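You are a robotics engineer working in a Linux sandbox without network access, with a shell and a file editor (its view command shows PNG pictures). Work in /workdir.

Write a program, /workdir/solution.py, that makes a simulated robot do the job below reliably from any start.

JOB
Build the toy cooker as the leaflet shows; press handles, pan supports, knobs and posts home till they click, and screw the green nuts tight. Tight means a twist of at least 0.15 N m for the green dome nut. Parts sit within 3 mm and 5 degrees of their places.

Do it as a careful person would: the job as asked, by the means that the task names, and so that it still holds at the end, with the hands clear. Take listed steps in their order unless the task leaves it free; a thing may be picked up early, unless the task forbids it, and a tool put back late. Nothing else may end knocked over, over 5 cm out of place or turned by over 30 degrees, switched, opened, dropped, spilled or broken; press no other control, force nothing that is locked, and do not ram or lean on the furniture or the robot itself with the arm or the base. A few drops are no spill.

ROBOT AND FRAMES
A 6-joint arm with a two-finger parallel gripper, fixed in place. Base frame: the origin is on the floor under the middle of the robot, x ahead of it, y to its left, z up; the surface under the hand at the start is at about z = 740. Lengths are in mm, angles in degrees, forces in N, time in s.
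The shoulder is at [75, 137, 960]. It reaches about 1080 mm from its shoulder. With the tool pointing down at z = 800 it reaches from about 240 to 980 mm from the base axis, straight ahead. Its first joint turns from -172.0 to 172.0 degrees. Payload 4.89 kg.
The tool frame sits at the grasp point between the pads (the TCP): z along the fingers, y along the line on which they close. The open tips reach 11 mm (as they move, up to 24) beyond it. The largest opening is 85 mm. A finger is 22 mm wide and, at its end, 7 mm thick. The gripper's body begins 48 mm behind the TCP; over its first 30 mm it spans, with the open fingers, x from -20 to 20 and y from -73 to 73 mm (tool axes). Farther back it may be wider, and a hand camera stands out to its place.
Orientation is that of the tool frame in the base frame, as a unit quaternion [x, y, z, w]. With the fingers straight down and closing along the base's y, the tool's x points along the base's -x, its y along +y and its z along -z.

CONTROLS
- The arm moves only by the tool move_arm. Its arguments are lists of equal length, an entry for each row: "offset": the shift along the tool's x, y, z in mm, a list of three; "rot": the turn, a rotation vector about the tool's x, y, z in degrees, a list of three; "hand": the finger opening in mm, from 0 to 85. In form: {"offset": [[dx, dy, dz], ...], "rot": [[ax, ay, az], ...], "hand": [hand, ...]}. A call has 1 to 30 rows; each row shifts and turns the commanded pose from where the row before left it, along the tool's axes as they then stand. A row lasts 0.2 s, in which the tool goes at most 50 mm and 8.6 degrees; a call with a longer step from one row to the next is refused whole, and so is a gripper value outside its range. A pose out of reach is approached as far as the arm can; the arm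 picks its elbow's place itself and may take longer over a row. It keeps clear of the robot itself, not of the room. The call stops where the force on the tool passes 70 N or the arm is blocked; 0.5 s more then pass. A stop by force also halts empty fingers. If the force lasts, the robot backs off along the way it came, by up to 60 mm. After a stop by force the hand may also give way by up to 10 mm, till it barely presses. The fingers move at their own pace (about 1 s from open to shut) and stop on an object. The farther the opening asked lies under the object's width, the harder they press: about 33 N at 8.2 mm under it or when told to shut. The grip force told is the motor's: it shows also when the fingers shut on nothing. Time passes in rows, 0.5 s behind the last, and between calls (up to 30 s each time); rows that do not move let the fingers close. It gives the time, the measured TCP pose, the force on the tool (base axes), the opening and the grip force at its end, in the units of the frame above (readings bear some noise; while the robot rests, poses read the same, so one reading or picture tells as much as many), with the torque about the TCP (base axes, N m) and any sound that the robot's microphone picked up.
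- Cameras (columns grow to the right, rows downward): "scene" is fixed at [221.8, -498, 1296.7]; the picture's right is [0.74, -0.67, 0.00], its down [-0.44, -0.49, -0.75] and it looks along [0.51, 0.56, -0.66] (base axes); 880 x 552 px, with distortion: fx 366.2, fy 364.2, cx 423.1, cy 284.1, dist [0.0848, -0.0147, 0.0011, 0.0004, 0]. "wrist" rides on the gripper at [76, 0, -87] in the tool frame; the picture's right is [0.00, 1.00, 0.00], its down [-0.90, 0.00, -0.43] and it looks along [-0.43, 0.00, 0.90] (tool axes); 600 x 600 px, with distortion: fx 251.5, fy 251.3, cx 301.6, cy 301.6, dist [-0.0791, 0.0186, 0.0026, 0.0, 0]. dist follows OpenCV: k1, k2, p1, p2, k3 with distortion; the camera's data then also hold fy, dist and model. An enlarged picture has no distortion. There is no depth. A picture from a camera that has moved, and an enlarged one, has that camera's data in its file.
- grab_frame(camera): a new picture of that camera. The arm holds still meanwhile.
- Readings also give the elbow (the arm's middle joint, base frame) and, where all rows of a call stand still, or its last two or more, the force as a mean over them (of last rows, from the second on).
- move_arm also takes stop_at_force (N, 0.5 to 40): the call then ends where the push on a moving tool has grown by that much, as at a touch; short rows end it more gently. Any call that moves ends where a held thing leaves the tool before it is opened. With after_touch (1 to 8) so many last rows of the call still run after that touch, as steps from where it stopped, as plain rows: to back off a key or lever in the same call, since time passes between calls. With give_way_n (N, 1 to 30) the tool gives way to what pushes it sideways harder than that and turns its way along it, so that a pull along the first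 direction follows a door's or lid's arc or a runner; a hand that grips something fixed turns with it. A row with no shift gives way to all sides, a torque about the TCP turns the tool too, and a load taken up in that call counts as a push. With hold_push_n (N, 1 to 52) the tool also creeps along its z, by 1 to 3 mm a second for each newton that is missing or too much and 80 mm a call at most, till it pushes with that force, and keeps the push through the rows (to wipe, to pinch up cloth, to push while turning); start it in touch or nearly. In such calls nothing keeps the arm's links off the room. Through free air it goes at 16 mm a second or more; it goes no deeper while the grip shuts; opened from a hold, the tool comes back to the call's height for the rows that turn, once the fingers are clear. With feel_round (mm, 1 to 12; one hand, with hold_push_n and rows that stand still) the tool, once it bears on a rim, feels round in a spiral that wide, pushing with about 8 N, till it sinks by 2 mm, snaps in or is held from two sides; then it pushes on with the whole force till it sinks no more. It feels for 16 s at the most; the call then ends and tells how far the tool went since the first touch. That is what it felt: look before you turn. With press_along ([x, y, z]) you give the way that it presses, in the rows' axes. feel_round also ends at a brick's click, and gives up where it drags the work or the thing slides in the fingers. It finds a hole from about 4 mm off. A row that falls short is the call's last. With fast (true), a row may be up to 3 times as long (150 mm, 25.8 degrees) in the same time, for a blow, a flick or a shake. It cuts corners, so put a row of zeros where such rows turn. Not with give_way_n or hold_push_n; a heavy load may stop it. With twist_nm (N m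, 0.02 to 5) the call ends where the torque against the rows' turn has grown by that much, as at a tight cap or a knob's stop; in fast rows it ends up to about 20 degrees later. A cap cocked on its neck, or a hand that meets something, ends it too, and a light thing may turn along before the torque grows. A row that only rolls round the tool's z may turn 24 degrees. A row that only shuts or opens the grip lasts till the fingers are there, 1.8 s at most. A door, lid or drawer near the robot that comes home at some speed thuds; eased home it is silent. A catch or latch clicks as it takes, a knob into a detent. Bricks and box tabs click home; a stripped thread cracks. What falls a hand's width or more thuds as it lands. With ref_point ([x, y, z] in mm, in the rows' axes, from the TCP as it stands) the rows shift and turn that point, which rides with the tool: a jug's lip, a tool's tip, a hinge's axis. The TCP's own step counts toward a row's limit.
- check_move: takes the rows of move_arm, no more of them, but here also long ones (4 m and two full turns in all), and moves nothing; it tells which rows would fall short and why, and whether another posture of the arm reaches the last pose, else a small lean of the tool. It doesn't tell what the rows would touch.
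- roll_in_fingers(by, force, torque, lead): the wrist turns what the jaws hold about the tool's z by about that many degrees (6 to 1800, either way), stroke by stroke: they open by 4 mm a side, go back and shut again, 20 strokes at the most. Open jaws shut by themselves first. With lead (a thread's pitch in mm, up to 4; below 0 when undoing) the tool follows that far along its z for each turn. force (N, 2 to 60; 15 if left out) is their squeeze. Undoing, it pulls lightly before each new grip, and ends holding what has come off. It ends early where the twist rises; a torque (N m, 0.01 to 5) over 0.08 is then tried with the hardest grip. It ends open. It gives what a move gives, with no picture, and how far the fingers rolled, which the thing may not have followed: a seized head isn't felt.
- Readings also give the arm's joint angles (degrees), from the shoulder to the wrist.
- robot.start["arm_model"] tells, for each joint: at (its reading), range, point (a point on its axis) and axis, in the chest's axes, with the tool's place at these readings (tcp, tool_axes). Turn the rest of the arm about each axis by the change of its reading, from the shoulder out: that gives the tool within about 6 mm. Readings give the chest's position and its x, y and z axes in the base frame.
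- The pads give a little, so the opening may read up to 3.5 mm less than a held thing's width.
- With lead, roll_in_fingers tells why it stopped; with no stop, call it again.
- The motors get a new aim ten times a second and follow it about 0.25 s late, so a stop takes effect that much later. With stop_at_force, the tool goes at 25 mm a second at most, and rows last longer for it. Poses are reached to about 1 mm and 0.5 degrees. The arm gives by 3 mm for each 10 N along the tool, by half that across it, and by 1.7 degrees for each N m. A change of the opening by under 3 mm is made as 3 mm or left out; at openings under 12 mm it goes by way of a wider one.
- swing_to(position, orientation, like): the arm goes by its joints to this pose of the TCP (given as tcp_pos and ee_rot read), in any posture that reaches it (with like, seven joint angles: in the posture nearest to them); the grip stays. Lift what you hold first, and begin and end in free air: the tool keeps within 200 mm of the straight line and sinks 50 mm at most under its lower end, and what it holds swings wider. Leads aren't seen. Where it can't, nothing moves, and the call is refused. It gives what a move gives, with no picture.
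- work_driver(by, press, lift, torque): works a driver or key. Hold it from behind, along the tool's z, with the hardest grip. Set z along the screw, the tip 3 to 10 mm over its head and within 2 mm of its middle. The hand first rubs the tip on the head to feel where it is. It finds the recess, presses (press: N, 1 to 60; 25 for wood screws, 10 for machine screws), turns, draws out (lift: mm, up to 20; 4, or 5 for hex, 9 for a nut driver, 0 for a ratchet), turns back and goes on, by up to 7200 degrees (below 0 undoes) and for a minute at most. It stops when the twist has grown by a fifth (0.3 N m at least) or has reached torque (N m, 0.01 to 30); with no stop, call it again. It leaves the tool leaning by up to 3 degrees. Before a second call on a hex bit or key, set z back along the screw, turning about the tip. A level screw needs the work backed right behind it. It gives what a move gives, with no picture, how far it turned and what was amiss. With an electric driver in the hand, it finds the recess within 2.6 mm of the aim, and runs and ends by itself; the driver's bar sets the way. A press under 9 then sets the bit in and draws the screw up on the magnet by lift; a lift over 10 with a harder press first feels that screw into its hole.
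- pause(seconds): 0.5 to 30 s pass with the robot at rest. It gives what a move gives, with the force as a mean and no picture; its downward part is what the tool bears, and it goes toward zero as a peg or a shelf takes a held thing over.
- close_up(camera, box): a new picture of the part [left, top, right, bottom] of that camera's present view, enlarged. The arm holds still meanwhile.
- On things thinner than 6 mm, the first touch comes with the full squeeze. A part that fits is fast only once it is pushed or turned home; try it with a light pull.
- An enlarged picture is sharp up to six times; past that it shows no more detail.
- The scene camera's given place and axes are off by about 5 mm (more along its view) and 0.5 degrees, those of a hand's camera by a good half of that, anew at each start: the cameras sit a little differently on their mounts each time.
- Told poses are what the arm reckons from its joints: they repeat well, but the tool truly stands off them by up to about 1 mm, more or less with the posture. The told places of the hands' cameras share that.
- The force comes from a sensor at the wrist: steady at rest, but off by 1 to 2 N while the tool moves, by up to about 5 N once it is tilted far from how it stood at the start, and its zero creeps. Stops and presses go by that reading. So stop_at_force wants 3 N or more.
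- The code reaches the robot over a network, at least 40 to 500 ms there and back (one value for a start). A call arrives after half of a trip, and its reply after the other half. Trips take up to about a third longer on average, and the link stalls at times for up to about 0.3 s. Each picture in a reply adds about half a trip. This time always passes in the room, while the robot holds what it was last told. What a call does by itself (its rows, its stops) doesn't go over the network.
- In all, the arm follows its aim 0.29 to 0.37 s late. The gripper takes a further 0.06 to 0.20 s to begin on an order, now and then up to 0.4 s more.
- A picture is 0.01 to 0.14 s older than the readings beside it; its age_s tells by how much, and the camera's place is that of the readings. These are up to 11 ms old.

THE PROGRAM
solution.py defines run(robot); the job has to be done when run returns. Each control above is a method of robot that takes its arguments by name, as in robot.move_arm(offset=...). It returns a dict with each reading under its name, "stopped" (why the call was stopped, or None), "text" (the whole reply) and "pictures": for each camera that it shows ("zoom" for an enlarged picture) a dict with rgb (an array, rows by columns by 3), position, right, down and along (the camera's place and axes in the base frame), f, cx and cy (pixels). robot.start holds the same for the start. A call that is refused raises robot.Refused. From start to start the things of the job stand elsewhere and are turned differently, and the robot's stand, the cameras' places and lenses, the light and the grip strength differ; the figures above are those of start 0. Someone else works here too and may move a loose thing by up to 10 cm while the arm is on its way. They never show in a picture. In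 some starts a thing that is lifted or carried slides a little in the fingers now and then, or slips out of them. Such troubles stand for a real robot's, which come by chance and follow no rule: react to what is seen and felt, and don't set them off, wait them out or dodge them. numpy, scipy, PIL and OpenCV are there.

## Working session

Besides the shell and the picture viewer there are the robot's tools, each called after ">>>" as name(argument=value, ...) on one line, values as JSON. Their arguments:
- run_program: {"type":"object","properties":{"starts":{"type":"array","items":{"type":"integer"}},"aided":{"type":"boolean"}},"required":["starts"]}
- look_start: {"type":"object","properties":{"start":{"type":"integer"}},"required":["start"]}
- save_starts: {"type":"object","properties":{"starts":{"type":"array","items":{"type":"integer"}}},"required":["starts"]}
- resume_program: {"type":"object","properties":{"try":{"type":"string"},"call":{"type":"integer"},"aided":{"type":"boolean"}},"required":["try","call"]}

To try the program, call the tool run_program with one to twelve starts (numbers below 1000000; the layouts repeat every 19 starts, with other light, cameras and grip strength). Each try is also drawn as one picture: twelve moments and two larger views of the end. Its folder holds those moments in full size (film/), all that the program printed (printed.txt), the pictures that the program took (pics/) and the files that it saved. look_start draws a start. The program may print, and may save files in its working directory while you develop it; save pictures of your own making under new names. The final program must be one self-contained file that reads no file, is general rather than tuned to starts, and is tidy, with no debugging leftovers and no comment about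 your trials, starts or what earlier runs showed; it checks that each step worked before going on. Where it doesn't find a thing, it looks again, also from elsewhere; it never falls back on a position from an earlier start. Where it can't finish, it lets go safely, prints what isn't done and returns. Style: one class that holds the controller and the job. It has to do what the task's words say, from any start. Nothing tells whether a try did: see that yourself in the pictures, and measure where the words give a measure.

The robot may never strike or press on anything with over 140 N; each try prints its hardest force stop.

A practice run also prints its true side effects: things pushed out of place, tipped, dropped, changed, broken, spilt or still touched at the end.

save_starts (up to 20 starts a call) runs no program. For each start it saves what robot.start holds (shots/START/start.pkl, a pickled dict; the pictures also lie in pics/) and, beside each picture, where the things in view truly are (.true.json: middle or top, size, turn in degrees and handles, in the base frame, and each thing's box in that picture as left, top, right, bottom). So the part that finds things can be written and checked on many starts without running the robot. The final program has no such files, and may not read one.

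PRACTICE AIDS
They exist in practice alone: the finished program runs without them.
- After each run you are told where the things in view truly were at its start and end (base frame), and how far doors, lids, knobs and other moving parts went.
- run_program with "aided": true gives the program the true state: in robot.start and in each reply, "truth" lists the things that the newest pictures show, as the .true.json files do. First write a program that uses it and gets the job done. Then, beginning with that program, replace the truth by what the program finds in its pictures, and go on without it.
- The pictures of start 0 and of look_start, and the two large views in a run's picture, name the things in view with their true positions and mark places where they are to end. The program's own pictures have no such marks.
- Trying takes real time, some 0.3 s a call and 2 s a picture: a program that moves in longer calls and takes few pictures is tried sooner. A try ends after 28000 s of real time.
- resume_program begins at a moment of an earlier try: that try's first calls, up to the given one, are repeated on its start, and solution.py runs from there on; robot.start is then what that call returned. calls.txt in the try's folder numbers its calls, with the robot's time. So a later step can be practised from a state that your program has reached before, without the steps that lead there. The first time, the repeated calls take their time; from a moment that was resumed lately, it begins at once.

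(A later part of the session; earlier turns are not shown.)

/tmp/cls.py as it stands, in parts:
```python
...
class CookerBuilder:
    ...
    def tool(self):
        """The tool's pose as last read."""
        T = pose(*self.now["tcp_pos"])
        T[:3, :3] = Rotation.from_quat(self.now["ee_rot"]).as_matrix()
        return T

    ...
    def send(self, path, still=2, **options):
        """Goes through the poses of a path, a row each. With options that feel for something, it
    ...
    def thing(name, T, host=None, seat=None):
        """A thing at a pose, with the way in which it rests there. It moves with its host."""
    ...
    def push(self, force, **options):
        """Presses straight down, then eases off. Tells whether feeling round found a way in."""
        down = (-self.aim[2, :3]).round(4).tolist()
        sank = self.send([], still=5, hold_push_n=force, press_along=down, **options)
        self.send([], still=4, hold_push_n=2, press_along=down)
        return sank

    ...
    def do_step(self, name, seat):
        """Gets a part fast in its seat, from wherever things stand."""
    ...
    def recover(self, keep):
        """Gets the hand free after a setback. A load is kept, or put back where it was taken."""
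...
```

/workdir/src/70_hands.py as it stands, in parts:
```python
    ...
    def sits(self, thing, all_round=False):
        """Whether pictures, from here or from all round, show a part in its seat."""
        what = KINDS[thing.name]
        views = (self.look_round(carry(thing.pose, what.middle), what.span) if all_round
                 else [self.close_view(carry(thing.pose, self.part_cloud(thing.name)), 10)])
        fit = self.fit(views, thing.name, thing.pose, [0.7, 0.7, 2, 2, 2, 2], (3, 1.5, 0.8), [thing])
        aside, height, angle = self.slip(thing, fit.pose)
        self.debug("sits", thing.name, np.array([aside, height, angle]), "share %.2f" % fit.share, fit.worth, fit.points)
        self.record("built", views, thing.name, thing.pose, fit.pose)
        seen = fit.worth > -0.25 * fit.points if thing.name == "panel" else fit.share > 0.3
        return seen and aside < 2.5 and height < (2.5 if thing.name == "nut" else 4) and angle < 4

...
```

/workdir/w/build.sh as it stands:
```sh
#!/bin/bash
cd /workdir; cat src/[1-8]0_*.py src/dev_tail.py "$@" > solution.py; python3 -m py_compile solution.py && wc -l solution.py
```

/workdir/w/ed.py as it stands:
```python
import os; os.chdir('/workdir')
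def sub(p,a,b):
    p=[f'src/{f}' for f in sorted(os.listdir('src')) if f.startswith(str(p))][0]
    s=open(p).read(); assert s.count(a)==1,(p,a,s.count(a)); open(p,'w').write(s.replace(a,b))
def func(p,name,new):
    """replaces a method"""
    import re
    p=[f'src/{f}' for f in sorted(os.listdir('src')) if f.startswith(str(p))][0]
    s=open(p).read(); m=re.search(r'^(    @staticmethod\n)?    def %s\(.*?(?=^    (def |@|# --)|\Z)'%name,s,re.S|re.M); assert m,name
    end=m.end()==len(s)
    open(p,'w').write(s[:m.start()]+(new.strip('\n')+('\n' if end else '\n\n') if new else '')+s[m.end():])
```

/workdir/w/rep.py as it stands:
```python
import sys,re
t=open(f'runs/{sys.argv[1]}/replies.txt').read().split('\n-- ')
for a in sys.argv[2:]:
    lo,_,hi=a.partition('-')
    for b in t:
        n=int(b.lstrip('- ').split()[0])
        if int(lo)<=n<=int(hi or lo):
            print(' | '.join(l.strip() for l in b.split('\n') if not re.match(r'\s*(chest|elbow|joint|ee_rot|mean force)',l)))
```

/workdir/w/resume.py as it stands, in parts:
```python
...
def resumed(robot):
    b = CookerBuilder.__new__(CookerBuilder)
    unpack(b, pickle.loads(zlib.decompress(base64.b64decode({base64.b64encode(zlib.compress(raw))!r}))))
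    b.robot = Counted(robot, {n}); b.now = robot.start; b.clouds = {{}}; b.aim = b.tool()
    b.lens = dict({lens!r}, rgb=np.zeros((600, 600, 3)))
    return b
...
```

```bash
cd /workdir && cat src/30_arm.py | sed -n 1,327p | grep -n "def " ; sed -n '/def send/,/def clearance/p' src/30_arm.py | head -150; cat w/resume.py; cat src/dev_nut.py
```

```text
10:    def __init__(self, robot):
35:    def read_arm_model(self, model):
49:    def joints_for(self, T, slack=0.0):
73:    def frames_at(self, q):
87:    def cloud(shape, spacing=9.0):
99:    def hand_cloud(self, opening):
106:    def part_cloud(self, name):
111:    def others(self, *but):
114:    def faces(self, name):
120:    def gap(self, points, thing, close=False):
133:    def headroom(height):
137:    def distance(self, points, ignore=(), close=False):
151:    def clearance(self, T, opening, ignore=(), load=False, close=False):
174:    def tool(self):
180:    def call(self, control, **arguments):
191:    def gripping(self, hold):
195:    def send(self, path, still=2, **options):
216:    def line(A, B, step=40.0):
222:    def move(self, T, step=40.0, **options):
225:    def arc(self, A, B, step):
236:    def raised(self, T, z, pull=0.0):
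245:    def route(self, A, B, step):
248:        def room(T):
284:    def descend(self, path):
290:    def lower(self, T):
293:    def travel(self, T):
306:    def trim(self, T, within=0.5, lever=30.0):
317:    def set_fingers(self, opening):
    def send(self, path, still=2, **options):
        """Goes through the poses of a path, a row each. With options that feel for something, it
        tells whether that stopped it."""
        path = list(path) or [self.aim]
        path += path[-1:] * still
        for first in range(0, len(path), 30):
            batch = path[first:first + 30]
            rows = np.array([untwist(inverse(a) @ b) for a, b in zip([self.aim] + batch, batch)])
            rows = np.round(rows, 5) + 0.0
            self.call("move_arm", offset=rows[:, :3].tolist(), rot=rows[:, 3:].tolist(),
                      hand=[float(self.opening)] * len(rows), **options)
            self.aim = batch[-1]
            if self.now["stopped"] or "hold_push_n" in options:
                self.aim = self.tool()
            if self.now["stopped"] and not options:
                raise Setback("the arm was stopped")
            if self.now["stopped"] or options and "leant on" in self.now["text"]:
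                return True
        return False

    @staticmethod
    def line(A, B, step=40.0):
        """The straight path from A to B, in steps that a row allows."""
        v = untwist(inverse(A) @ B)
        n = int(max(np.linalg.norm(v[:3]) / step, np.linalg.norm(v[3:]) / 7.5)) + 1
        return [A @ twist(v * (i + 1) / n) for i in range(n)]

    def move(self, T, step=40.0, **options):
        return self.send(self.line(self.aim, T, step), **options)

    def arc(self, A, B, step):
        """The path on which the joints turn evenly."""
        qa, qb = self.joints_for(A, slack=12), self.joints_for(B, slack=12)
        if qa is None or qb is None:
            raise Setback("a pose is out of reach")
        for n in itertools.count(len(self.line(A, B, step))):
            path = [self.frames_at(qa + (qb - qa) * (i + 1) / n)[2] for i in range(n)]
            gaps = np.array([apart(a, b) for a, b in zip([A] + path, path)])
            if gaps[:, 0].max() <= step + 4 and gaps[:, 1].max() <= 8:
                return path

    def raised(self, T, z, pull=0.0):
        """T at the height z, drawn toward the shoulder by pull or as the reach demands."""
        inward = (self.shoulder - T[:3, 3]) * [1, 1, 0]
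        for more in range(0, 240, 15):
            S = shifted(T, (z - T[2, 3]) * UP + (pull + more) * inward / np.linalg.norm(inward))
            if self.joints_for(S) is not None:
                break
        return S

    def route(self, A, B, step):
        """A path from A to B over what is in the way. A load is carried low, so that it would not
        fall far; the empty hand goes high."""
        def room(T):
            return self.clearance(T, self.opening, load=True)

        ends = min(room(A), room(B))
        far = np.linalg.norm((A - B)[:2, 3]) > 70
        wanted = 24.0 if far else np.clip(ends - 2, 4, 24)
        lowest = self.table_z + (190 if far and not self.held else 42)
        points = self.hand_cloud(self.opening)
        if self.held:
            points = np.r_[points, carry(self.held.pose, self.part_cloud(self.held.name))]
        across, best, best_room = [A] + self.arc(A, B, step), None, -np.inf
        for pull in (0, 50, 120):
            heights = []
            for T in across:
                floor = max(min(A[2, 3], B[2, 3]), lowest - (points @ T[2, :3]).min())
                rooms = {}
                for z in floor + np.arange(0, 320, 12):
                    rooms[z] = room(self.raised(T, z, pull))
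                    if rooms[z] >= wanted:
                        break
                heights.append(max(rooms, key=rooms.get))
            heights[0], heights[-1] = max(heights[0], A[2, 3]), max(heights[-1], B[2, 3])
            rows = np.arange(len(across))
            slope = 0.9 * step * np.maximum(abs(rows - rows[:, None]) - (3 if far else 1), 0)
            stops = [self.raised(T, z, pull) for T, z in zip(across, (heights - slope).max(1))]
            path = [T for a, b in zip([A] + stops, stops + [B]) if max(apart(a, b)) > 0.01
                    for T in self.line(a, b, 48)]
            least = min(map(room, path), default=ends)
            if least > best_room:
                best, best_room = path, least
            if least >= min(ends - 3, wanted - 8):
                break
        if best_room < min(ends - 3, 4):
            raise Setback("no free way for the arm")
        return best

    def descend(self, path):
        """Goes down a path slowly, so as to stop at a touch."""
        if self.send(path, still=3, stop_at_force=10):
            self.move(shifted(self.aim, 15 * UP))
            raise Setback("something is in the way")

    def lower(self, T):
        self.descend(self.line(self.aim, T))

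    def travel(self, T):
        """Goes to a pose in free air."""
        if apart(self.aim, self.tool())[0] > 2:
            self.aim = self.tool()
        path = self.route(self.aim, T, 30.0 if self.held else 40.0)
        steps = np.diff([S[:3, 3] for S in [self.aim] + path], axis=0)
        steep = -steps[:, 2] > np.linalg.norm(steps[:, :2], axis=1) + 2
        level = len(path) - np.argmin(np.r_[steep[::-1], False])
        if level:
            self.send(path[:level], still=3 * (level == len(path)))
        if level < len(path):
            self.descend(path[level:])

    def trim(self, T, within=0.5, lever=30.0):
        """Corrects the aim till the tool, and what lies a lever's length from it, reads as being
        where the pose T has it."""
        for _ in range(7):
            miss = untwist(shifted(self.tool(), -T[:3, 3]) @ inverse(shifted(T, -T[:3, 3])))
            swing = lever * np.radians(abs(miss[5]))
            if np.linalg.norm(miss[:3] * [1, 1, 0.3]) + swing / 2 < within and max(abs(miss[3:])) < within:
                break
            error = untwist(inverse(self.tool()) @ T)
            self.move(self.aim @ twist(error * (1.0 if np.linalg.norm(error[:3]) > 1.5 else 0.6)))

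    def set_fingers(self, opening):
        """Sets the opening and waits till the fingers have come to rest."""
        self.opening = float(np.clip(opening, 0, 85))
        self.send([], still=3)
        for _ in range(4):
            before = self.now["grip_width"]
            if abs(before - self.opening) < 1.5:
                break
            self.send([], still=1)
            if abs(self.now["grip_width"] - before) < 0.3:
                break
# python3 w/resume.py RUN N runner.py... : builds solution.py that resumes at call N, with the state saved there or the last recorded before it
import sys,pickle,base64,zlib,subprocess,json,glob,os
run,n=sys.argv[1:3]
if os.path.exists(f'runs/{run}/state_{n}.pkl'): raw=open(f'runs/{run}/state_{n}.pkl','rb').read()
else:
    __name__='x'; exec(open('w/rec.py').read())
    r=[r for r in records(run) if r['call']<=int(n)][-1]; raw=pickle.dumps(r['state'])
lens=json.load(open(sorted(glob.glob(f'runs/{run}/pics/*_wrist.json'))[0]))
lens={k:lens[k] for k in ('f','cx','cy','dist')}
open('w/_res.py','w').write(f'''
def resumed(robot):
    b = CookerBuilder.__new__(CookerBuilder)
    unpack(b, pickle.loads(zlib.decompress(base64.b64decode({base64.b64encode(zlib.compress(raw))!r}))))
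    b.robot = Counted(robot, {n}); b.now = robot.start; b.clouds = {{}}; b.aim = b.tool()
    b.lens = dict({lens!r}, rgb=np.zeros((600, 600, 3)))
    return b
''')
subprocess.run(['w/build.sh','w/_res.py',*sys.argv[3:]])
def run(robot):
    b = restore(robot); place = b.place
    b.push(4, 4); b.status("nut on", place)
    T0 = b.tool()
    for k in range(6):
        r = b.call("roll_in_fingers", by=1800, force=20, torque=0.25, lead=1.0)
        b.status("rolled", place)
        print({k: v for k, v in r.items() if k in ('stopped', 'time', 'tcp_pos', 'wrist_torque', 'grip_width')}, r["text"].split('chest axes')[1].split('\n')[1:])
        b.aim = b.tool()
        if r["stopped"] or len(r["text"].split('chest axes')[1].split('\n')) > 3: break
        b.opening = 40.0
        T = T0.copy(); T[2, 3] = b.aim[2, 3]
        b.move(T); b.trim(T)
    t = b.let_go(b.find("body").pose @ place, True)
    view = b.close_view(carry(t.pose, b.part_cloud(t.name)), 8)
    b.record("built", view, t.name, t.pose, t.pose)
```

```bash
cd /workdir && cat > solution.py <<'EOF'
def run(robot):
    def show(tag, r):
        t = {t["name"]: t for t in robot.grab_frame(camera="scene").get("truth", [])}
        print(tag, r.get("tcp_pos"), r.get("wrist_force"), r.get("stopped"), [(n[4:9], t[n]["centre"], t[n]["yaw"], t[n]["tilt"]) for n in ("toy cooker body", "toy spout", "green dome nut") if n in t])
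    def still(n, hand=16.0, **k):
        return robot.move_arm(offset=[[0, 0, 0]] * n, rot=[[0, 0, 0]] * n, hand=[hand] * n, **k)
    show("push", still(6, hold_push_n=8, press_along=[0.0097, -0.0025, 1.0]))
    show("ease", still(5, hold_push_n=2, press_along=[0.0097, -0.0025, 1.0]))
    show("lift", robot.move_arm(offset=[[0, 0, -2]] * 4, rot=[[0, 0, 0]] * 4, hand=[16.0] * 4, stop_at_force=6))
    show("rest", still(3))
EOF
```

```text
(no output)
```

>>> resume_program(try="033_start134", call=437, aided=true)

```text
start 134: the program ran to its end; ended at 906 s after 8 calls; force stops 0; side effects: tc nut0 is still touched; picture: runs/036_start134/film.png
truly, at the start (base frame, mm): toy cooker body middle [660.0, 30.0, 779.0], turned 61.0 degrees; toy sink middle [743.0, 262.0, 756.0], turned -175.0 degrees; toy spout middle [767.0, -523.0, 748.0], turned 130.0 degrees; toy hob ring middle [876.0, 168.0, 745.0], turned 151.0 degrees; toy hob ring middle [701.0, 362.0, 745.0], turned 87.0 degrees; tiled back panel middle [748.0, -199.0, 788.0], turned -4.0 degrees; blue top rail middle [812.0, 503.0, 745.0], turned -10.0 degrees; red tap handle middle [553.0, -448.0, 749.0], turned 136.0 degrees; blue tap handle middle [860.0, 405.0, 749.0], turned 99.0 degrees; toy pan support middle [925.0, -340.0, 746.0], turned 49.0 degrees; toy cooker knob middle [933.0, 287.0, 749.0], turned -51.0 degrees; grooved post middle [745.0, -249.0, 807.0], turned -94.0 degrees; green dome nut middle [804.0, -452.0, 752.0], turned -175.0 degrees; toy pan support middle [665.0, -348.0, 746.0], turned 156.0 degrees; toy cooker knob middle [549.0, 374.0, 749.0], turned 73.0 degrees; grooved post middle [655.0, -242.0, 807.0], turned -94.0 degrees
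truly, at the end (base frame, mm): toy cooker body middle [658.0, 31.0, 779.0], turned 60.0 degrees; toy sink middle [645.0, -60.0, 798.0], turned -120.0 degrees; toy spout middle [597.0, -26.0, 824.0], turned 56.0 degrees; toy hob ring middle [701.0, 130.0, 805.0], turned -180.0 degrees; toy hob ring middle [664.0, 66.0, 805.0], turned 74.0 degrees; tiled back panel middle [591.0, 71.0, 844.0], turned 60.0 degrees; blue top rail middle [591.0, 69.0, 895.0], turned 60.0 degrees; red tap handle middle [573.0, -67.0, 809.0], turned -150.0 degrees; blue tap handle middle [616.0, 7.0, 809.0], turned 10.0 degrees; toy pan support middle [702.0, 131.0, 817.0], turned 60.0 degrees; toy cooker knob middle [728.0, 29.0, 809.0], turned -83.0 degrees; grooved post middle [525.0, -44.0, 846.0], turned 60.0 degrees; green dome nut middle [525.0, -44.0, 919.0], turned -165.0 degrees; toy pan support middle [664.0, 66.0, 817.0], turned 150.0 degrees; toy cooker knob middle [766.0, 94.0, 809.0], turned 43.0 degrees; grooved post middle [656.0, 185.0, 846.0], turned 60.0 degrees
push [526.2, -45.4, 933.0] [-0.5, 3.0, 7.1] None [('cooke', [658.0, 31.0, 779.0], 60.0, 0), ('spout', [597.0, -29.0, 823.0], 62.0, 3), ('n dom', [525.0, -44.0, 919.0], -165.0, 0)]
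ease [526.1, -45.4, 933.0] [0.8, 2.4, 0.0] None [('cooke', [658.0, 31.0, 779.0], 60.0, 0), ('spout', [597.0, -26.0, 824.0], 56.0, 4), ('n dom', [525.0, -44.0, 919.0], -165.0, 0)]
lift [526.3, -45.4, 933.2] [-0.8, 0.7, -0.4] stopped in row 3: the force on the tool changed by as much as was asked; the commanded pose now lies on the row's line, as far along as the tool got [('cooke', [658.0, 31.0, 779.0], 60.0, 0), ('spout', [597.0, -26.0, 824.0], 56.0, 4), ('n dom', [525.0, -44.0, 919.0], -165.0, 0)]
rest [526.2, -45.3, 933.0] [-0.6, 0.4, -0.5] None [('cooke', [658.0, 31.0, 779.0], 60.0, 0), ('spout', [597.0, -26.0, 824.0], 56.0, 4), ('n dom', [525.0, -44.0, 919.0], -165.0, 0)]
```

```bash
cd /workdir && cat > w/x_engage.py <<'EOF'
import numpy as np
from scipy.spatial.transform import Rotation as R
def run(robot):
    st = dict(r=robot.start)
    def call(c, **k):
        st["r"] = getattr(robot, c)(**k); return st["r"]
    def truth():
        ts = robot.grab_frame(camera="scene").get("truth", [])
        near = lambda n: min((t for t in ts if t["name"] == n), key=lambda t: np.hypot(*(np.array(t["centre"][:2]) - st["r"]["tcp_pos"][:2])), default=None)
        return {k: near(n) for k, n in dict(body="toy cooker body", spout="toy spout", sink="toy sink", nut="green dome nut", post="grooved post").items()}
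    def go(d, n=1, still=3, hand=16.0, **k):
        v = (R.from_quat(st["r"]["ee_rot"]).inv().apply(d) / n).tolist()
        return call("move_arm", offset=[v] * n + [[0, 0, 0]] * still, rot=[[0, 0, 0]] * (n + still), hand=[hand] * (n + still), **k)
    def to(p):
        for _ in range(3):
            d = np.array(p) - st["r"]["tcp_pos"]
            if np.linalg.norm(d) > 0.4: go(d, 2)
    def rel(t, n):
        a = np.radians(t["body"]["yaw"]); d = np.array(t[n]["centre"][:2]) - t["body"]["centre"][:2]
        return [round(d @ [np.cos(a), np.sin(a)]), round(d @ [-np.sin(a), np.cos(a)])]
    q0 = R.from_quat(st["r"]["ee_rot"]); z0 = st["r"]["tcp_pos"][2]
    go([0, 0, 5], 2)
    for off in OFFS:
        t0 = truth()
        d = np.array(t0["post"]["centre"][:2]) + off - t0["nut"]["centre"][:2]
        to(np.r_[st["r"]["tcp_pos"][:2] + d, st["r"]["tcp_pos"][2] + 925 - t0["nut"]["centre"][2]])
        t0 = truth(); p0 = np.array(st["r"]["tcp_pos"])
        r = go([0, 0, -11], 4, 2, stop_at_force=4); p1 = np.array(r["tcp_pos"]) - p0; t1 = truth()
        go([0, 0, 0], 1, 5, hold_push_n=8); r = go([0, 0, 0], 1, 4, hold_push_n=2); t2 = truth()
        c = lambda t, n: np.array(t[n]["centre"]).astype(int)
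        print("off", (c(t0, "nut") - c(t0, "post"))[:2], "down", p1.round(1), "pushed", (r["tcp_pos"] - p0).round(1), "nut z", c(t1, "nut")[2], c(t2, "nut")[2], "post moved", (c(t1, "post") - c(t0, "post"))[:2], (c(t2, "post") - c(t0, "post"))[:2], "sink", (c(t2, "sink") - c(t0, "sink"))[:2], "spout", rel(t1, "spout"), rel(t2, "spout"), flush=True)
        for k in range(4):
            r = go([0, 0, 6], 3, 2, stop_at_force=5)
            if not r["stopped"]: break
            turn = -60
            call("move_arm", offset=[[0, 0, -0.05]] * 4 + [[0, 0, 0]] * 2, rot=[[0, 0, turn / 4]] * 4 + [[0, 0, 0]] * 2, hand=[16.0] * 6)
        else:
            print("not off"); return
        back = (R.from_quat(st["r"]["ee_rot"]).inv() * q0).as_rotvec(degrees=True)
        n = int(np.linalg.norm(back) / 8) + 1
        call("move_arm", offset=[[0, 0, 0]] * (n + 2), rot=[(back / n).tolist()] * n + [[0, 0, 0]] * 2, hand=[16.0] * (n + 2))
EOF
(cat w/x_engage.py; echo 'OFFS=[(0,0)]*8+[(1,0),(0,1),(-1,0),(0,-1)]*2+[(1,1),(-1,1),(-1,-1),(1,-1)]*2+[(2,0),(0,2),(-2,0),(0,-2)]*2') > solution.py
```

```text
(no output)
```

>>> resume_program(try="033_start134", call=437, aided=true)

```text
start 134: the program ran to its end; ended at 1422 s after 415 calls; force stops 0; side effects: tc nut0 is still touched; picture: runs/037_start134/film.png
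truly, at the start (base frame, mm): toy cooker body middle [660.0, 30.0, 779.0], turned 61.0 degrees; toy sink middle [743.0, 262.0, 756.0], turned -175.0 degrees; toy spout middle [767.0, -523.0, 748.0], turned 130.0 degrees; toy hob ring middle [876.0, 168.0, 745.0], turned 151.0 degrees; toy hob ring middle [701.0, 362.0, 745.0], turned 87.0 degrees; tiled back panel middle [748.0, -199.0, 788.0], turned -4.0 degrees; blue top rail middle [812.0, 503.0, 745.0], turned -10.0 degrees; red tap handle middle [553.0, -448.0, 749.0], turned 136.0 degrees; blue tap handle middle [860.0, 405.0, 749.0], turned 99.0 degrees; toy pan support middle [925.0, -340.0, 746.0], turned 49.0 degrees; toy cooker knob middle [933.0, 287.0, 749.0], turned -51.0 degrees; grooved post middle [745.0, -249.0, 807.0], turned -94.0 degrees; green dome nut middle [804.0, -452.0, 752.0], turned -175.0 degrees; toy pan support middle [665.0, -348.0, 746.0], turned 156.0 degrees; toy cooker knob middle [549.0, 374.0, 749.0], turned 73.0 degrees; grooved post middle [655.0, -242.0, 807.0], turned -94.0 degrees
truly, at the end (base frame, mm): toy cooker body middle [657.0, 31.0, 779.0], turned 60.0 degrees; toy sink middle [644.0, -59.0, 798.0], turned -120.0 degrees; toy spout middle [605.0, -37.0, 822.0], turned 60.0 degrees; toy hob ring middle [700.0, 130.0, 805.0], turned 180.0 degrees; toy hob ring middle [662.0, 65.0, 805.0], turned 73.0 degrees; tiled back panel middle [590.0, 71.0, 844.0], turned 60.0 degrees; blue top rail middle [589.0, 71.0, 895.0], turned 59.0 degrees; red tap handle middle [570.0, -67.0, 809.0], turned -150.0 degrees; blue tap handle middle [614.0, 7.0, 809.0], turned 9.0 degrees; toy pan support middle [701.0, 130.0, 817.0], turned 59.0 degrees; toy cooker knob middle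 [727.0, 28.0, 809.0], turned -84.0 degrees; grooved post middle [523.0, -43.0, 846.0], turned 60.0 degrees; green dome nut middle [523.0, -45.0, 925.0], turned -165.0 degrees; toy pan support middle [663.0, 66.0, 817.0], turned 150.0 degrees; toy cooker knob middle [765.0, 93.0, 809.0], turned 43.0 degrees; grooved post middle [656.0, 184.0, 846.0], turned 60.0 degrees
0.6 -4.2] pushed [-0.1 -0.9 -6.1] nut z 920 919 post moved [0 0] [0 0] sink [0 1] spout [-85, 10] [-85, 10]
off [-1  0] down [ 0.6  0.5 -5.8] pushed [ 0.7  0.4 -5.9] nut z 919 919 post moved [0 0] [0 0] sink [0 0] spout [-85, 10] [-85, 10]
off [ 0 -1] down [-0.3  0.6 -6.2] pushed [-0.2  0.6 -6.3] nut z 919 919 post moved [0 0] [0 0] sink [ 0 -1] spout [-85, 10] [-85, 10]
off [1 1] down [-1.3 -0.6 -6.6] pushed [-1.3 -0.6 -6.6] nut z 919 919 post moved [0 0] [0 0] sink [0 0] spout [-85, 10] [-85, 10]
off [-2  1] down [ 0.  -0.2 -4.2] pushed [ 0.2 -0.3 -6. ] nut z 921 919 post moved [-1  0] [-1  0] sink [-1  1] spout [-85, 10] [-85, 10]
off [-1 -1] down [ 0.5  0.7 -7.1] pushed [ 0.5  0.7 -7.1] nut z 919 919 post moved [0 0] [0 0] sink [0 0] spout [-85, 10] [-85, 10]
off [0 0] down [-0.2  0.1 -6.3] pushed [-0.2  0.2 -6.3] nut z 919 919 post moved [0 0] [0 0] sink [ 0 -1] spout [-85, 10] [-85, 10]
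off [1 0] down [-0.4 -0.1 -7.2] pushed [-0.4  0.  -7.2] nut z 919 919 post moved [0 0] [0 0] sink [0 1] spout [-85, 10] [-85, 10]
off [0 1] down [ 0.  -0.4 -6.2] pushed [ 0.1 -0.5 -6.2] nut z 919 919 post moved [0 1] [0 0] sink [0 0] spout [-84, 10] [-84, 10]
off [-1 -1] down [ 0.8  0.5 -5.2] pushed [ 0.7  0.5 -6.3] nut z 920 919 post moved [-1  0] [-1  0] sink [0 0] spout [-85, 10] [-85, 10]
off [ 2 -2] down [ 0.3 -0.1 -4.6] pushed [ 0.6 -0.2 -4.6] nut z 921 921 post moved [0 0] [0 0] sink [0 0] spout [-85, 10] [-85, 10]
off [2 0] down [ 0.1  0.2 -4.2] pushed [ 0.9 -0.1 -4.6] nut z 921 920 post moved [0 0] [0 0] sink [0 0] spout [-85, 10] [-85, 10]
off [1 2] down [-0.6 -0.9 -6.9] pushed [-0.5 -1.  -7. ] nut z 919 919 post moved [-1  1] [-1  1] sink [0 0] spout [-84, 10] [-84, 10]
off [-2  0] down [ 0.4 -0.4 -4.4] pushed [ 1.4  0.1 -6.3] nut z 920 919 post moved [0 0] [0 0] sink [-1  0] spout [-84, 10] [-84, 10]
off [ 0 -1] down [ 0.1  0.5 -6.1] pushed [-0.1  0.4 -6.1] nut z 919 919 post moved [ 0 -1] [ 0 -1] sink [0 0] spout [-85, 11] [-85, 11]
off [1 0] down [-0.8 -0.4 -4.9] pushed [-0.9 -0.5 -6.9] nut z 920 919 post moved [0 0] [0 0] sink [0 0] spout [-84, 10] [-84, 10]
off [1 3] down [ 0.6 -0.2 -4.5] pushed [ 0.3  0.3 -4.6] nut z 921 921 post moved [0 0] [0 0] sink [0 0] spout [-84, 10] [-84, 10]
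off [-2  0] down [ 1.2  0.9 -6.2] pushed [ 1.1  0.8 -6.2] nut z 919 919 post moved [-1  0] [-1  0] sink [0 0] spout [-84, 10] [-84, 10]
off [ 0 -2] down [ 0.   0.8 -6.2] pushed [ 0.   0.8 -6.2] nut z 919 919 post moved [ 0 -1] [ 0 -1] sink [0 0] spout [-84, 10] [-84, 10]
```

```bash
cd /workdir && head -14 runs/037_start134/printed.txt | cut -c1-170; python3 w/rep.py 029_start102 418-439 | cut -c1-260 | sed -E "s/'rot': [0-9]+, //; s/ \| grip.*force: [0-9.]+//; s/wrist_//g; s/move_arm //"
```

```text
off [0 1] down [-0.3 -0.4 -7.7] pushed [-0.2 -0.5 -7.8] nut z 919 919 post moved [0 0] [0 0] sink [0 0] spout [-85, 10] [-85, 10]
off [0 0] down [-0.1  0.  -6.3] pushed [ 0.  -0.1 -6.4] nut z 919 919 post moved [0 0] [0 0] sink [0 0] spout [-85, 9] [-85, 9]
off [-1  0] down [ 0.4  0.  -7.2] pushed [ 0.4  0.1 -7.2] nut z 919 919 post moved [0 0] [0 0] sink [0 0] spout [-85, 9] [-85, 9]
off [1 0] down [-0.5  0.5 -6.1] pushed [-0.4  0.5 -6.1] nut z 919 919 post moved [0 0] [0 0] sink [0 0] spout [-85, 9] [-85, 9]
off [0 0] down [-0.2 -0.1 -5.7] pushed [-0.2 -0.1 -5.7] nut z 919 919 post moved [0 0] [0 0] sink [0 0] spout [-85, 9] [-85, 9]
off [-1  0] down [ 0.3  0.6 -6.5] pushed [ 0.4  0.6 -6.5] nut z 919 919 post moved [0 0] [0 0] sink [-1  0] spout [-85, 10] [-85, 10]
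off [0 1] down [-0.3  0.  -6.3] pushed [-0.3  0.  -6.3] nut z 919 919 post moved [0 1] [0 1] sink [0 0] spout [-85, 10] [-85, 10]
off [0 0] down [ 0.   0.  -6.4] pushed [ 0.   0.  -6.4] nut z 919 919 post moved [-1  0] [-1  0] sink [0 0] spout [-85, 10] [-85, 10]
off [1 0] down [ 0.4 -0.5 -6.7] pushed [ 0.4 -0.6 -6.7] nut z 919 919 post moved [1 0] [1 0] sink [0 0] spout [-85, 10] [-85, 10]
off [0 1] down [-0.1 -0.5 -6.5] pushed [-0.1 -0.7 -7.5] nut z 920 919 post moved [-1  1] [-1  1] sink [0 1] spout [-85, 9] [-85, 9]
off [-2 -1] down [ 0.8  0.4 -6.2] pushed [ 0.8  0.4 -6.2] nut z 919 919 post moved [ 0 -1] [ 0 -1] sink [-1 -1] spout [-85, 10] [-85, 10]
off [ 1 -1] down [-0.8  0.8 -6.3] pushed [-0.8  0.8 -6.4] nut z 919 919 post moved [0 0] [0 0] sink [0 0] spout [-85, 10] [-85, 10]
off [1 0] down [-0.4 -0.3 -6.8] pushed [-0.5 -0.3 -6.8] nut z 919 919 post moved [0 0] [0 0] sink [0 0] spout [-85, 9] [-85, 9]
off [0 2] down [-0.4 -0.6 -4.2] pushed [-0.1 -0.9 -6.1] nut z 920 919 post moved [0 0] [0 0] sink [0 1] spout [-85, 10] [-85, 10]
418 {'offset': [0.2, -6.5, 0.6], 'hand': 16.0} | time: 856.1 | tcp_pos: [562.3, -306.2, 956.8] | force: [-0.6, -0.8, 0.4] | torque: [0.13, -0.07, 0.0]
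419 {'offset': [0.0, 0.0, 1.3], 'hand': 16.0, 'stop_at_force': 10} | time: 857.6 | tcp_pos: [562.2, -306.2, 955.9] | force: [-0.3, -1.7, 0.3] | torque: [0.25, -0.04, -0.01]
420 {'offset': [0.1, 0.0, 36.0], 'hand': 16.0, 'stop_at_force': 5} | time: 859.7 | tcp_pos: [562.0, -306.5, 934.5] | force: [-0.1, -1.0, 0.4] | torque: [0.12, -0.02, 0.0] | stopped in row
421 {'offset': [0.0, 0.0, 0.0], 'hand': 16.0, 'hold_push_n': 6, 'press_along': [0.0008, 0.0018, 1.0]} | time: 861.6 | tcp_pos: [562.2, -306.6, 934.5] | force: [-1.2, -0.2, 6.6] | torque: [0.17, -0.03, 0.01] | grip_width: 25.2 | g
422 {'offset': [0.0, 0.0, 0.0], 'hand': 16.0, 'hold_push_n': 2, 'press_along': [0.0008, 0.0018, 1.0]} | time: 863.4 | tcp_pos: [562.2, -306.6, 934.5] | force: [-0.4, -0.8, 2.5] | torque: [0.15, -0.02, 0.01] | grip_width: 25.2 | g
423 {'offset': [-0.1, -0.0, -12.0], 'hand': 16.0} | time: 864.7 | tcp_pos: [562.1, -306.6, 945.5] | force: [-0.1, -1.4, -0.5] | torque: [0.22, -0.02, -0.03]
424 close_up {'camera': 'wrist', 'box': [237, 303, 345, 411]} | 5.46 times; it has an f, cx and cy of its own
425 {'offset': [0.3, 6.7, 8.0], 'hand': 16.0, 'stop_at_force': 10} | time: 866.7 | tcp_pos: [566.1, -301.8, 937.4] | force: [0.4, -1.3, -1.6] | torque: [0.19, 0.07, -0.01]
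426 {'offset': [-0.2, 0.3, -0.7], 'hand': 16.0} | time: 868.0 | tcp_pos: [567.4, -301.5, 938.2] | force: [-0.3, -0.8, -0.3] | torque: [0.11, -0.04, -0.02]
427 {'offset': [0.3, -0.4, -0.2], 'hand': 16.0} | time: 869.3 | tcp_pos: [566.8, -302.4, 938.0] | force: [0.1, -1.4, -0.2] | torque: [0.2, 0.02, -0.01]
428 {'offset': [0.4, 0.3, -0.3], 'hand': 16.0} | time: 870.6 | tcp_pos: [566.5, -301.0, 939.1] | force: [-0.4, -1.6, -0.4] | torque: [0.22, -0.07, -0.02]
429 {'offset': [-0.3, -0.2, 0.4], 'hand': 16.0} | time: 872.0 | tcp_pos: [566.0, -301.9, 937.9] | force: [-0.1, -0.7, -0.5] | torque: [0.11, -0.01, -0.01]
430 {'offset': [-0.2, 0.4, -0.4], 'hand': 16.0} | time: 873.3 | tcp_pos: [567.4, -301.6, 939.0] | force: [-0.2, -0.5, -0.1] | torque: [0.06, -0.03, -0.03]
431 {'offset': [0.3, -0.3, 0.3], 'hand': 16.0} | time: 874.6 | tcp_pos: [566.3, -301.0, 937.9] | force: [0.3, -0.8, -0.5] | torque: [0.12, 0.05, -0.01]
432 {'offset': [-0.4, -0.1, -0.4], 'hand': 16.0} | time: 875.9 | tcp_pos: [566.6, -301.9, 938.8] | force: [0.4, -1.3, -0.8] | torque: [0.2, 0.07, -0.01]
433 {'offset': [0.1, 0.0, 13.2], 'hand': 16.0, 'stop_at_force': 4} | time: 877.4 | tcp_pos: [567.2, -301.9, 932.5] | force: [0.1, -0.1, 0.6] | torque: [0.24, 0.05, 0.0] | stopped in row 4:
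434 {'offset': [0.0, 0.0, 0.0], 'hand': 16.0, 'hold_push_n': 8, 'press_along': [0.0056, -0.0023, 1.0]} | time: 879.3 | tcp_pos: [567.3, -301.9, 932.5] | force: [-1.0, 0.3, 7.3] | torque: [0.28, 0.07, -0.03] | grip_width: 25.2 | g
435 {'offset': [0.0, 0.0, 0.0], 'hand': 16.0, 'hold_push_n': 2, 'press_along': [0.0056, -0.0023, 1.0]} | time: 881.0 | tcp_pos: [567.3, -301.8, 932.5] | force: [0.0, -1.4, 0.6] | torque: [0.24, -0.03, -0.02] | grip_width: 25.2 | 
436 {'offset': [0.0, 0.0, 0.0], 'hand': 40.0} | time: 882.9 | tcp_pos: [567.3, -301.7, 931.5] | force: [0.2, -1.5, 0.8] | torque: [0.22, 0.04, 0.0]
437 {'offset': [0.1, -0.7, 0.6], 'hand': 39.8, 'stop_at_force': 10} | time: 884.5 | tcp_pos: [566.0, -302.2, 931.5] | force: [0.3, -1.3, -0.6] | torque: [0.18, 0.04, -0.01]
438 {'offset': [-0.3, 0.4, 0.4], 'hand': 39.8} | time: 885.8 | tcp_pos: [566.8, -302.8, 930.6] | force: [0.3, -0.9, -0.2] | torque: [0.12, 0.06, -0.02]
439 {'offset': [0.3, 0.3, -0.2], 'hand': 39.8} | time: 887.1 | tcp_pos: [566.6, -301.4, 930.8] | force: [0.7, -0.3, 0.0] | torque: [0.05, 0.1, -0.02]
```

```bash
cd /workdir && cat > solution.py <<'EOF'
def run(robot):
    def show(tag, r):
        ts = robot.grab_frame(camera="scene").get("truth", [])
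        print(tag, r.get("tcp_pos"), [(t["name"][4:9], t["centre"][:2], t["tilt"]) for t in ts if t["name"] in ("toy cooker body", "toy spout", "toy sink", "green dome nut", "grooved post")])
    def rows(d, n, m, hand=16.0, **k):
        return robot.move_arm(offset=[[v / n for v in d]] * n + [[0, 0, 0]] * m, rot=[[0, 0, 0]] * (n + m), hand=[hand] * (n + m), **k)
    show("before", robot.start)
    show("down", rows([0.1, 0.0, 13.2], 5, 2, stop_at_force=4))
    show("push", rows([0, 0, 0], 1, 5, hold_push_n=8))
    show("ease", rows([0, 0, 0], 1, 4, hold_push_n=2))
    show("open", rows([0, 0, 0], 1, 3, 40.0))
EOF
```

```text
(no output)
```

>>> resume_program(try="029_start102", call=432, aided=true)

```text
start 102: the program ran to its end; ended at 884 s after 9 calls; force stops 0; side effects: none; picture: runs/038_start102/film.png
truly, at the start (base frame, mm): toy cooker body middle [607.0, -154.0, 779.0], turned 106.0 degrees; toy sink middle [642.0, 300.0, 756.0], turned 14.0 degrees; toy spout middle [856.0, -390.0, 748.0], turned -65.0 degrees; toy hob ring middle [442.0, 134.0, 745.0], turned 26.0 degrees; toy hob ring middle [523.0, 242.0, 745.0], turned -105.0 degrees; tiled back panel middle [515.0, -369.0, 788.0], turned -3.0 degrees; blue top rail middle [550.0, 60.0, 745.0], turned 1.0 degrees; red tap handle middle [409.0, -622.0, 749.0], turned 24.0 degrees; blue tap handle middle [691.0, 148.0, 749.0], turned -77.0 degrees; toy pan support middle [713.0, -477.0, 746.0], turned -61.0 degrees; toy cooker knob middle [415.0, -32.0, 749.0], turned 88.0 degrees; grooved post middle [513.0, -418.0, 807.0], turned -93.0 degrees; green dome nut middle [523.0, -498.0, 752.0], turned -45.0 degrees; toy pan support middle [706.0, -586.0, 746.0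], turned 53.0 degrees; toy cooker knob middle [601.0, 169.0, 749.0], turned 102.0 degrees; grooved post middle [423.0, -414.0, 807.0], turned -93.0 degrees
truly, at the end (base frame, mm): toy cooker body middle [607.0, -154.0, 779.0], turned 106.0 degrees; toy sink middle [664.0, -227.0, 798.0], turned -74.0 degrees; toy spout middle [621.0, -238.0, 822.0], turned 106.0 degrees; toy hob ring middle [586.0, -125.0, 805.0], turned -62.0 degrees; toy hob ring middle [566.0, -54.0, 805.0], turned -166.0 degrees; tiled back panel middle [532.0, -175.0, 844.0], turned -74.0 degrees; blue top rail middle [533.0, -175.0, 895.0], turned -74.0 degrees; red tap handle middle [618.0, -284.0, 809.0], turned 160.0 degrees; blue tap handle middle [595.0, -201.0, 809.0], turned -106.0 degrees; toy pan support middle [586.0, -125.0, 817.0], turned -74.0 degrees; toy cooker knob middle [658.0, -105.0, 809.0], turned 89.0 degrees; grooved post middle [568.0, -302.0, 846.0], turned -74.0 degrees; green dome nut middle [568.0, -302.0, 919.0], turned -29.0 degrees; toy pan support middle [566.0, -53.0, 817.0], turned 106.0 degrees; toy cooker knob middle [637.0, -33.0, 809.0], turned 89.0 degrees; grooved post middle [496.0, -48.0, 846.0], turned -74.0 degrees
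before [566.7, -302.0, 938.8] [('cooke', [607.0, -154.0], 0), ('sink', [664.0, -227.0], 0), ('spout', [621.0, -237.0], 0), ('ved p', [568.0, -302.0], 0), ('n dom', [566.0, -302.0], 0), ('ved p', [496.0, -48.0], 0)]
down [567.7, -301.8, 932.4] [('cooke', [607.0, -154.0], 0), ('sink', [664.0, -227.0], 0), ('spout', [621.0, -238.0], 0), ('ved p', [568.0, -302.0], 0), ('n dom', [568.0, -302.0], 0), ('ved p', [496.0, -48.0], 0)]
push [567.5, -301.8, 932.3] [('cooke', [607.0, -154.0], 0), ('sink', [664.0, -227.0], 0), ('spout', [621.0, -238.0], 0), ('ved p', [568.0, -302.0], 0), ('n dom', [568.0, -302.0], 0), ('ved p', [496.0, -48.0], 0)]
ease [567.4, -301.7, 932.3] [('cooke', [607.0, -154.0], 0), ('sink', [664.0, -227.0], 0), ('spout', [621.0, -238.0], 0), ('ved p', [568.0, -302.0], 0), ('n dom', [568.0, -302.0], 0), ('ved p', [496.0, -48.0], 0)]
open [567.5, -301.7, 932.4] [('cooke', [607.0, -154.0], 0), ('sink', [664.0, -227.0], 0), ('spout', [621.0, -238.0], 0), ('ved p', [568.0, -302.0], 0), ('n dom', [568.0, -302.0], 0), ('ved p', [496.0, -48.0], 0)]
```

```bash
cd /workdir
cat > w/t_shift.py <<'EOF'
import re,glob,numpy as np,sys
from scipy.spatial.transform import Rotation as R
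rows=[]
for run in sorted(sum((glob.glob('runs/'+p) for p in sys.argv[1:]),[])):
    try: L=open(run+'/log.txt').read().split('\n'); t=open(run+'/replies.txt').read().split('\n-- ')
    except: continue
    rep={int(b.lstrip('- ').split()[0]):b for b in t}
    g=lambda n,k: np.array(eval(re.search(k+r': (\[.*?\])',rep[n]).group(1)))
    nut=False
    for l in L:
        if '=====' in l: nut='nut' in l
        m=re.match(r'\[(\d+) \d+\] (above|down|pressed) off \[(.*?)\]',l)
        if not(m and nut): continue
        n=int(m.group(1)); v=np.array(m.group(3).split(),float)
        if m.group(2)=='above': a,va=n,v
        elif m.group(2)=='down': z=v[2]
        else:
            Rt=R.from_quat(g(a,'ee_rot')); d=Rt.inv().apply(g(n,'tcp_pos')-g(a,'tcp_pos'))
            ds=(v-va)[:2]; 
            # frame change seat -> tool from the two readings of the same shift is ill-posed; report the tool-frame shift and the size of the aim's miss
            rows.append([d[0],d[1],np.hypot(*va[:2]),np.hypot(*v[:2]),z,*(g(n,'tcp_pos')-g(a,'tcp_pos'))[:2]])
            if run.endswith(('start102','start134')): print(run,np.round(rows[-1],2))
rows=np.array(rows); print(len(rows),'mean',rows.mean(0).round(2),'sd',rows.std(0).round(2))
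s=np.hypot(rows[:,0],rows[:,1]); print('shift pct',np.percentile(s,[25,50,75,90,97]).round(2),'rim',(rows[:,4]>6.8).mean().round(2))
EOF
python3 w/t_shift.py '029_*' '033_*' '020_*' '021_*' '019_*'; sed -n '/def close_view/,/def project/p' src/40_vision.py | head -40
```

```text
runs/029_start102 [-0.42  0.57  0.28  0.82  6.    0.7   0.1 ]
runs/029_start102 [-0.54  0.1   0.84  1.52  6.3   0.5  -0.2 ]
runs/033_start134 [-0.26  0.85  0.16  1.    7.5   0.7   0.6 ]
runs/033_start134 [-0.53 -0.04  0.51  0.53  6.1   0.5   0.  ]
104 mean [-0.28  0.16  0.34  0.54  6.23  0.31  0.07] sd [0.31 0.34 0.15 0.26 0.51 0.31 0.35]
shift pct [0.35 0.5  0.63 0.81 0.92] rim 0.13
    def close_view(self, points, margin):
        """An enlarged picture that holds these points and so many mm round them."""
        lens = self.lens
        local = carry(inverse(self.tool() @ self.mount @ self.mount_error), points)
        local[:, 2] = np.maximum(local[:, 2], 20)
        ray = np.clip(local[:, :2] / local[:, 2:], -1.4, 1.4)
        r2 = (ray ** 2).sum(1, keepdims=True)
        uv = ray * (1 + lens["dist"][0] * r2 + lens["dist"][1] * r2 ** 2) * lens["f"]
        uv += lens["cx"], lens["cy"]
        pad, size = margin * lens["f"] / local[:, 2:], lens["rgb"].shape[0]
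        low, high = np.clip((uv - pad).min(0), 0, size), np.clip((uv + pad).max(0), 0, size)
        side = int(np.clip((high - low).max(), size / 6, size))
        if side > 0.85 * size:
            return self.wide_view()
        left, top = np.clip((low + high - side) / 2, 0, size - side).astype(int).tolist()
        reply = self.robot.close_up(camera="wrist", box=[left, top, left + side, top + side])
        return self.view_of(reply["pictures"]["zoom"])

    def camera(self, view):
        return view.told @ self.mount_error

    def tool_in(self, view):
        return view.told @ inverse(self.mount)

    def project(self, view, points):
```

```bash
cd /workdir && cat > w/_e.py <<'EOF'
exec(open('/workdir/w/ed.py').read())
sub(70, '''        seen = fit.worth > -0.25 * fit.points if thing.name == "panel" else fit.share > 0.3
''', '''        seen = (fit.worth > -0.25 * fit.points if thing.name == "panel"
                else fit.share > (0.5 if all_round else 0.3))
''')
EOF
python3 w/_e.py; cat src/dev_step.py
cat > src/dev_free.py <<'EOF'

def run(robot):
    b = resumed(robot)
    def show(tag):
        ts = robot.grab_frame(camera="scene").get("truth", [])
        print(tag, b.now["tcp_pos"], b.now["wrist_force"], b.now["grip_width"], [(t["name"][4:9], t["centre"], t["yaw"], t["tilt"]) for t in ts if t["name"] in ("toy cooker body", "toy spout")], flush=True)
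    def lift(height):
        show("gripped")
        up = b.aim[2, :3].round(4).tolist()
        for force in (4, 6, 8, 11, 14):
            z = b.tool()[2, 3]
            b.send([], still=15, hold_push_n=force, press_along=up)
            show("pull %d" % force)
            if b.tool()[2, 3] - z > 12: break
        b.push(1)
        raise SystemExit
    b.lift = lift
    try:
        for k in range(3):
            try: b.do_step(*STEPS[1])
            except Setback as e: print("setback", e); b.recover(False)
    except SystemExit: pass
EOF
python3 w/resume.py 033_start134 501 src/dev_free.py
```

```text
def run(robot):
    b = resumed(robot)
    for _ in range(COUNT):
        print(b.open_steps()[0][0], b.persist(*b.open_steps()[0], tries=3))
    LOG.flush()
2102 solution.py
```

>>> resume_program(try="033_start134", call=501, aided=true)

```text
start 134: the program crashed; ended at 1344 s after 10 calls; force stops 0; side effects: none; picture: runs/039_start134/film.png
truly, at the start (base frame, mm): toy cooker body middle [660.0, 30.0, 779.0], turned 61.0 degrees; toy sink middle [743.0, 262.0, 756.0], turned -175.0 degrees; toy spout middle [767.0, -523.0, 748.0], turned 130.0 degrees; toy hob ring middle [876.0, 168.0, 745.0], turned 151.0 degrees; toy hob ring middle [701.0, 362.0, 745.0], turned 87.0 degrees; tiled back panel middle [748.0, -199.0, 788.0], turned -4.0 degrees; blue top rail middle [812.0, 503.0, 745.0], turned -10.0 degrees; red tap handle middle [553.0, -448.0, 749.0], turned 136.0 degrees; blue tap handle middle [860.0, 405.0, 749.0], turned 99.0 degrees; toy pan support middle [925.0, -340.0, 746.0], turned 49.0 degrees; toy cooker knob middle [933.0, 287.0, 749.0], turned -51.0 degrees; grooved post middle [745.0, -249.0, 807.0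], turned -94.0 degrees; green dome nut middle [804.0, -452.0, 752.0], turned -175.0 degrees; toy pan support middle [665.0, -348.0, 746.0], turned 156.0 degrees; toy cooker knob middle [549.0, 374.0, 749.0], turned 73.0 degrees; grooved post middle [655.0, -242.0, 807.0], turned -94.0 degrees
truly, at the end (base frame, mm): toy cooker body middle [658.0, 32.0, 779.0], turned 60.0 degrees; toy sink middle [645.0, -60.0, 798.0], turned -120.0 degrees; toy spout middle [597.0, -26.0, 824.0], turned 57.0 degrees; toy hob ring middle [700.0, 131.0, 805.0], turned -180.0 degrees; toy hob ring middle [663.0, 66.0, 805.0], turned 74.0 degrees; tiled back panel middle [590.0, 70.0, 844.0], turned 60.0 degrees; blue top rail middle [590.0, 69.0, 895.0], turned 60.0 degrees; red tap handle middle [573.0, -67.0, 809.0], turned -149.0 degrees; blue tap handle middle [615.0, 8.0, 809.0], turned 10.0 degrees; toy pan support middle [701.0, 131.0, 817.0], turned 60.0 degrees; toy cooker knob middle [728.0, 30.0, 809.0], turned -83.0 degrees; grooved post middle [525.0, -45.0, 846.0], turned 61.0 degrees; green dome nut middle [525.0, -45.0, 913.0], turned 178.0 degrees; toy pan support middle [664.0, 66.0, 817.0], turned 150.0 degrees; toy cooker knob middle [765.0, 95.0, 809.0], turned 44.0 degrees; grooved post middle [655.0, 185.0, 846.0], turned 60.0 degrees
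Traceback (most recent call last):
  File "solution.py", line 2100, in run
    try: b.do_step(*STEPS[1])
         ~~~~~~~~~^^^^^^^^^^^
  File "solution.py", line 1964, in do_step
    elif not (thing.examined or self.sits(thing, all_round=True)):
                                ~~~~~~~~~^^^^^^^^^^^^^^^^^^^^^^^
  File "solution.py", line 1660, in sits
    self.record("built", views, thing.name, thing.pose, fit.pose)
    ~~~~~~~~~~~^^^^^^^^^^^^^^^^^^^^^^^^^^^^^^^^^^^^^^^^^^^^^^^^^^
  File "solution.py", line 2071, in _record
    pickle.dump(dict(tag=tag, call=self.robot.n, name=name, before=before, after=after, state=pack(self),
    ~~~~~~~~~~~^^^^^^^^^^^^^^^^^^^^^^^^^^^^^^^^^^^^^^^^^^^^^^^^^^^^^^^^^^^^^^^^^^^^^^^^^^^^^^^^^^^^^^^^^^
AttributeError: Can't get local object 'run.<locals>.lift'
```

```bash
cd /workdir && sed -i 's/    b.lift = lift/    CookerBuilder.lift = lambda s, h: lift(h)/' src/dev_free.py && python3 w/resume.py 033_start134 501 src/dev_free.py
```

```text
2102 solution.py
```

>>> resume_program(try="033_start134", call=501, aided=true)

```text
start 134: the program ran to its end; ended at 1498 s after 63 calls; force stops 0; side effects: none; picture: runs/040_start134/film.png
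truly, at the start (base frame, mm): toy cooker body middle [660.0, 30.0, 779.0], turned 61.0 degrees; toy sink middle [743.0, 262.0, 756.0], turned -175.0 degrees; toy spout middle [767.0, -523.0, 748.0], turned 130.0 degrees; toy hob ring middle [876.0, 168.0, 745.0], turned 151.0 degrees; toy hob ring middle [701.0, 362.0, 745.0], turned 87.0 degrees; tiled back panel middle [748.0, -199.0, 788.0], turned -4.0 degrees; blue top rail middle [812.0, 503.0, 745.0], turned -10.0 degrees; red tap handle middle [553.0, -448.0, 749.0], turned 136.0 degrees; blue tap handle middle [860.0, 405.0, 749.0], turned 99.0 degrees; toy pan support middle [925.0, -340.0, 746.0], turned 49.0 degrees; toy cooker knob middle [933.0, 287.0, 749.0], turned -51.0 degrees; grooved post middle [745.0, -249.0, 807.0], turned -94.0 degrees; green dome nut middle [804.0, -452.0, 752.0], turned -175.0 degrees; toy pan support middle [665.0, -348.0, 746.0], turned 156.0 degrees; toy cooker knob middle [549.0, 374.0, 749.0], turned 73.0 degrees; grooved post middle [655.0, -242.0, 807.0], turned -94.0 degrees
truly, at the end (base frame, mm): toy cooker body middle [658.0, 32.0, 779.0], turned 60.0 degrees; toy sink middle [645.0, -60.0, 798.0], turned -120.0 degrees; toy spout middle [597.0, -26.0, 824.0], turned 57.0 degrees; toy hob ring middle [663.0, 66.0, 805.0], turned 74.0 degrees; tiled back panel middle [590.0, 70.0, 844.0], turned 60.0 degrees; blue top rail middle [590.0, 69.0, 895.0], turned 60.0 degrees; red tap handle middle [573.0, -67.0, 809.0], turned -149.0 degrees; blue tap handle middle [615.0, 8.0, 809.0], turned 10.0 degrees; grooved post middle [525.0, -45.0, 846.0], turned 61.0 degrees; green dome nut middle [525.0, -45.0, 913.0], turned 178.0 degrees; toy pan support middle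 [664.0, 66.0, 817.0], turned 150.0 degrees; parts block middle [747.0, -224.0, 750.0], turned -94.0 degrees
setback the spout has left its seat
setback no room at the seat of the spout
setback no room at the seat of the spout
```

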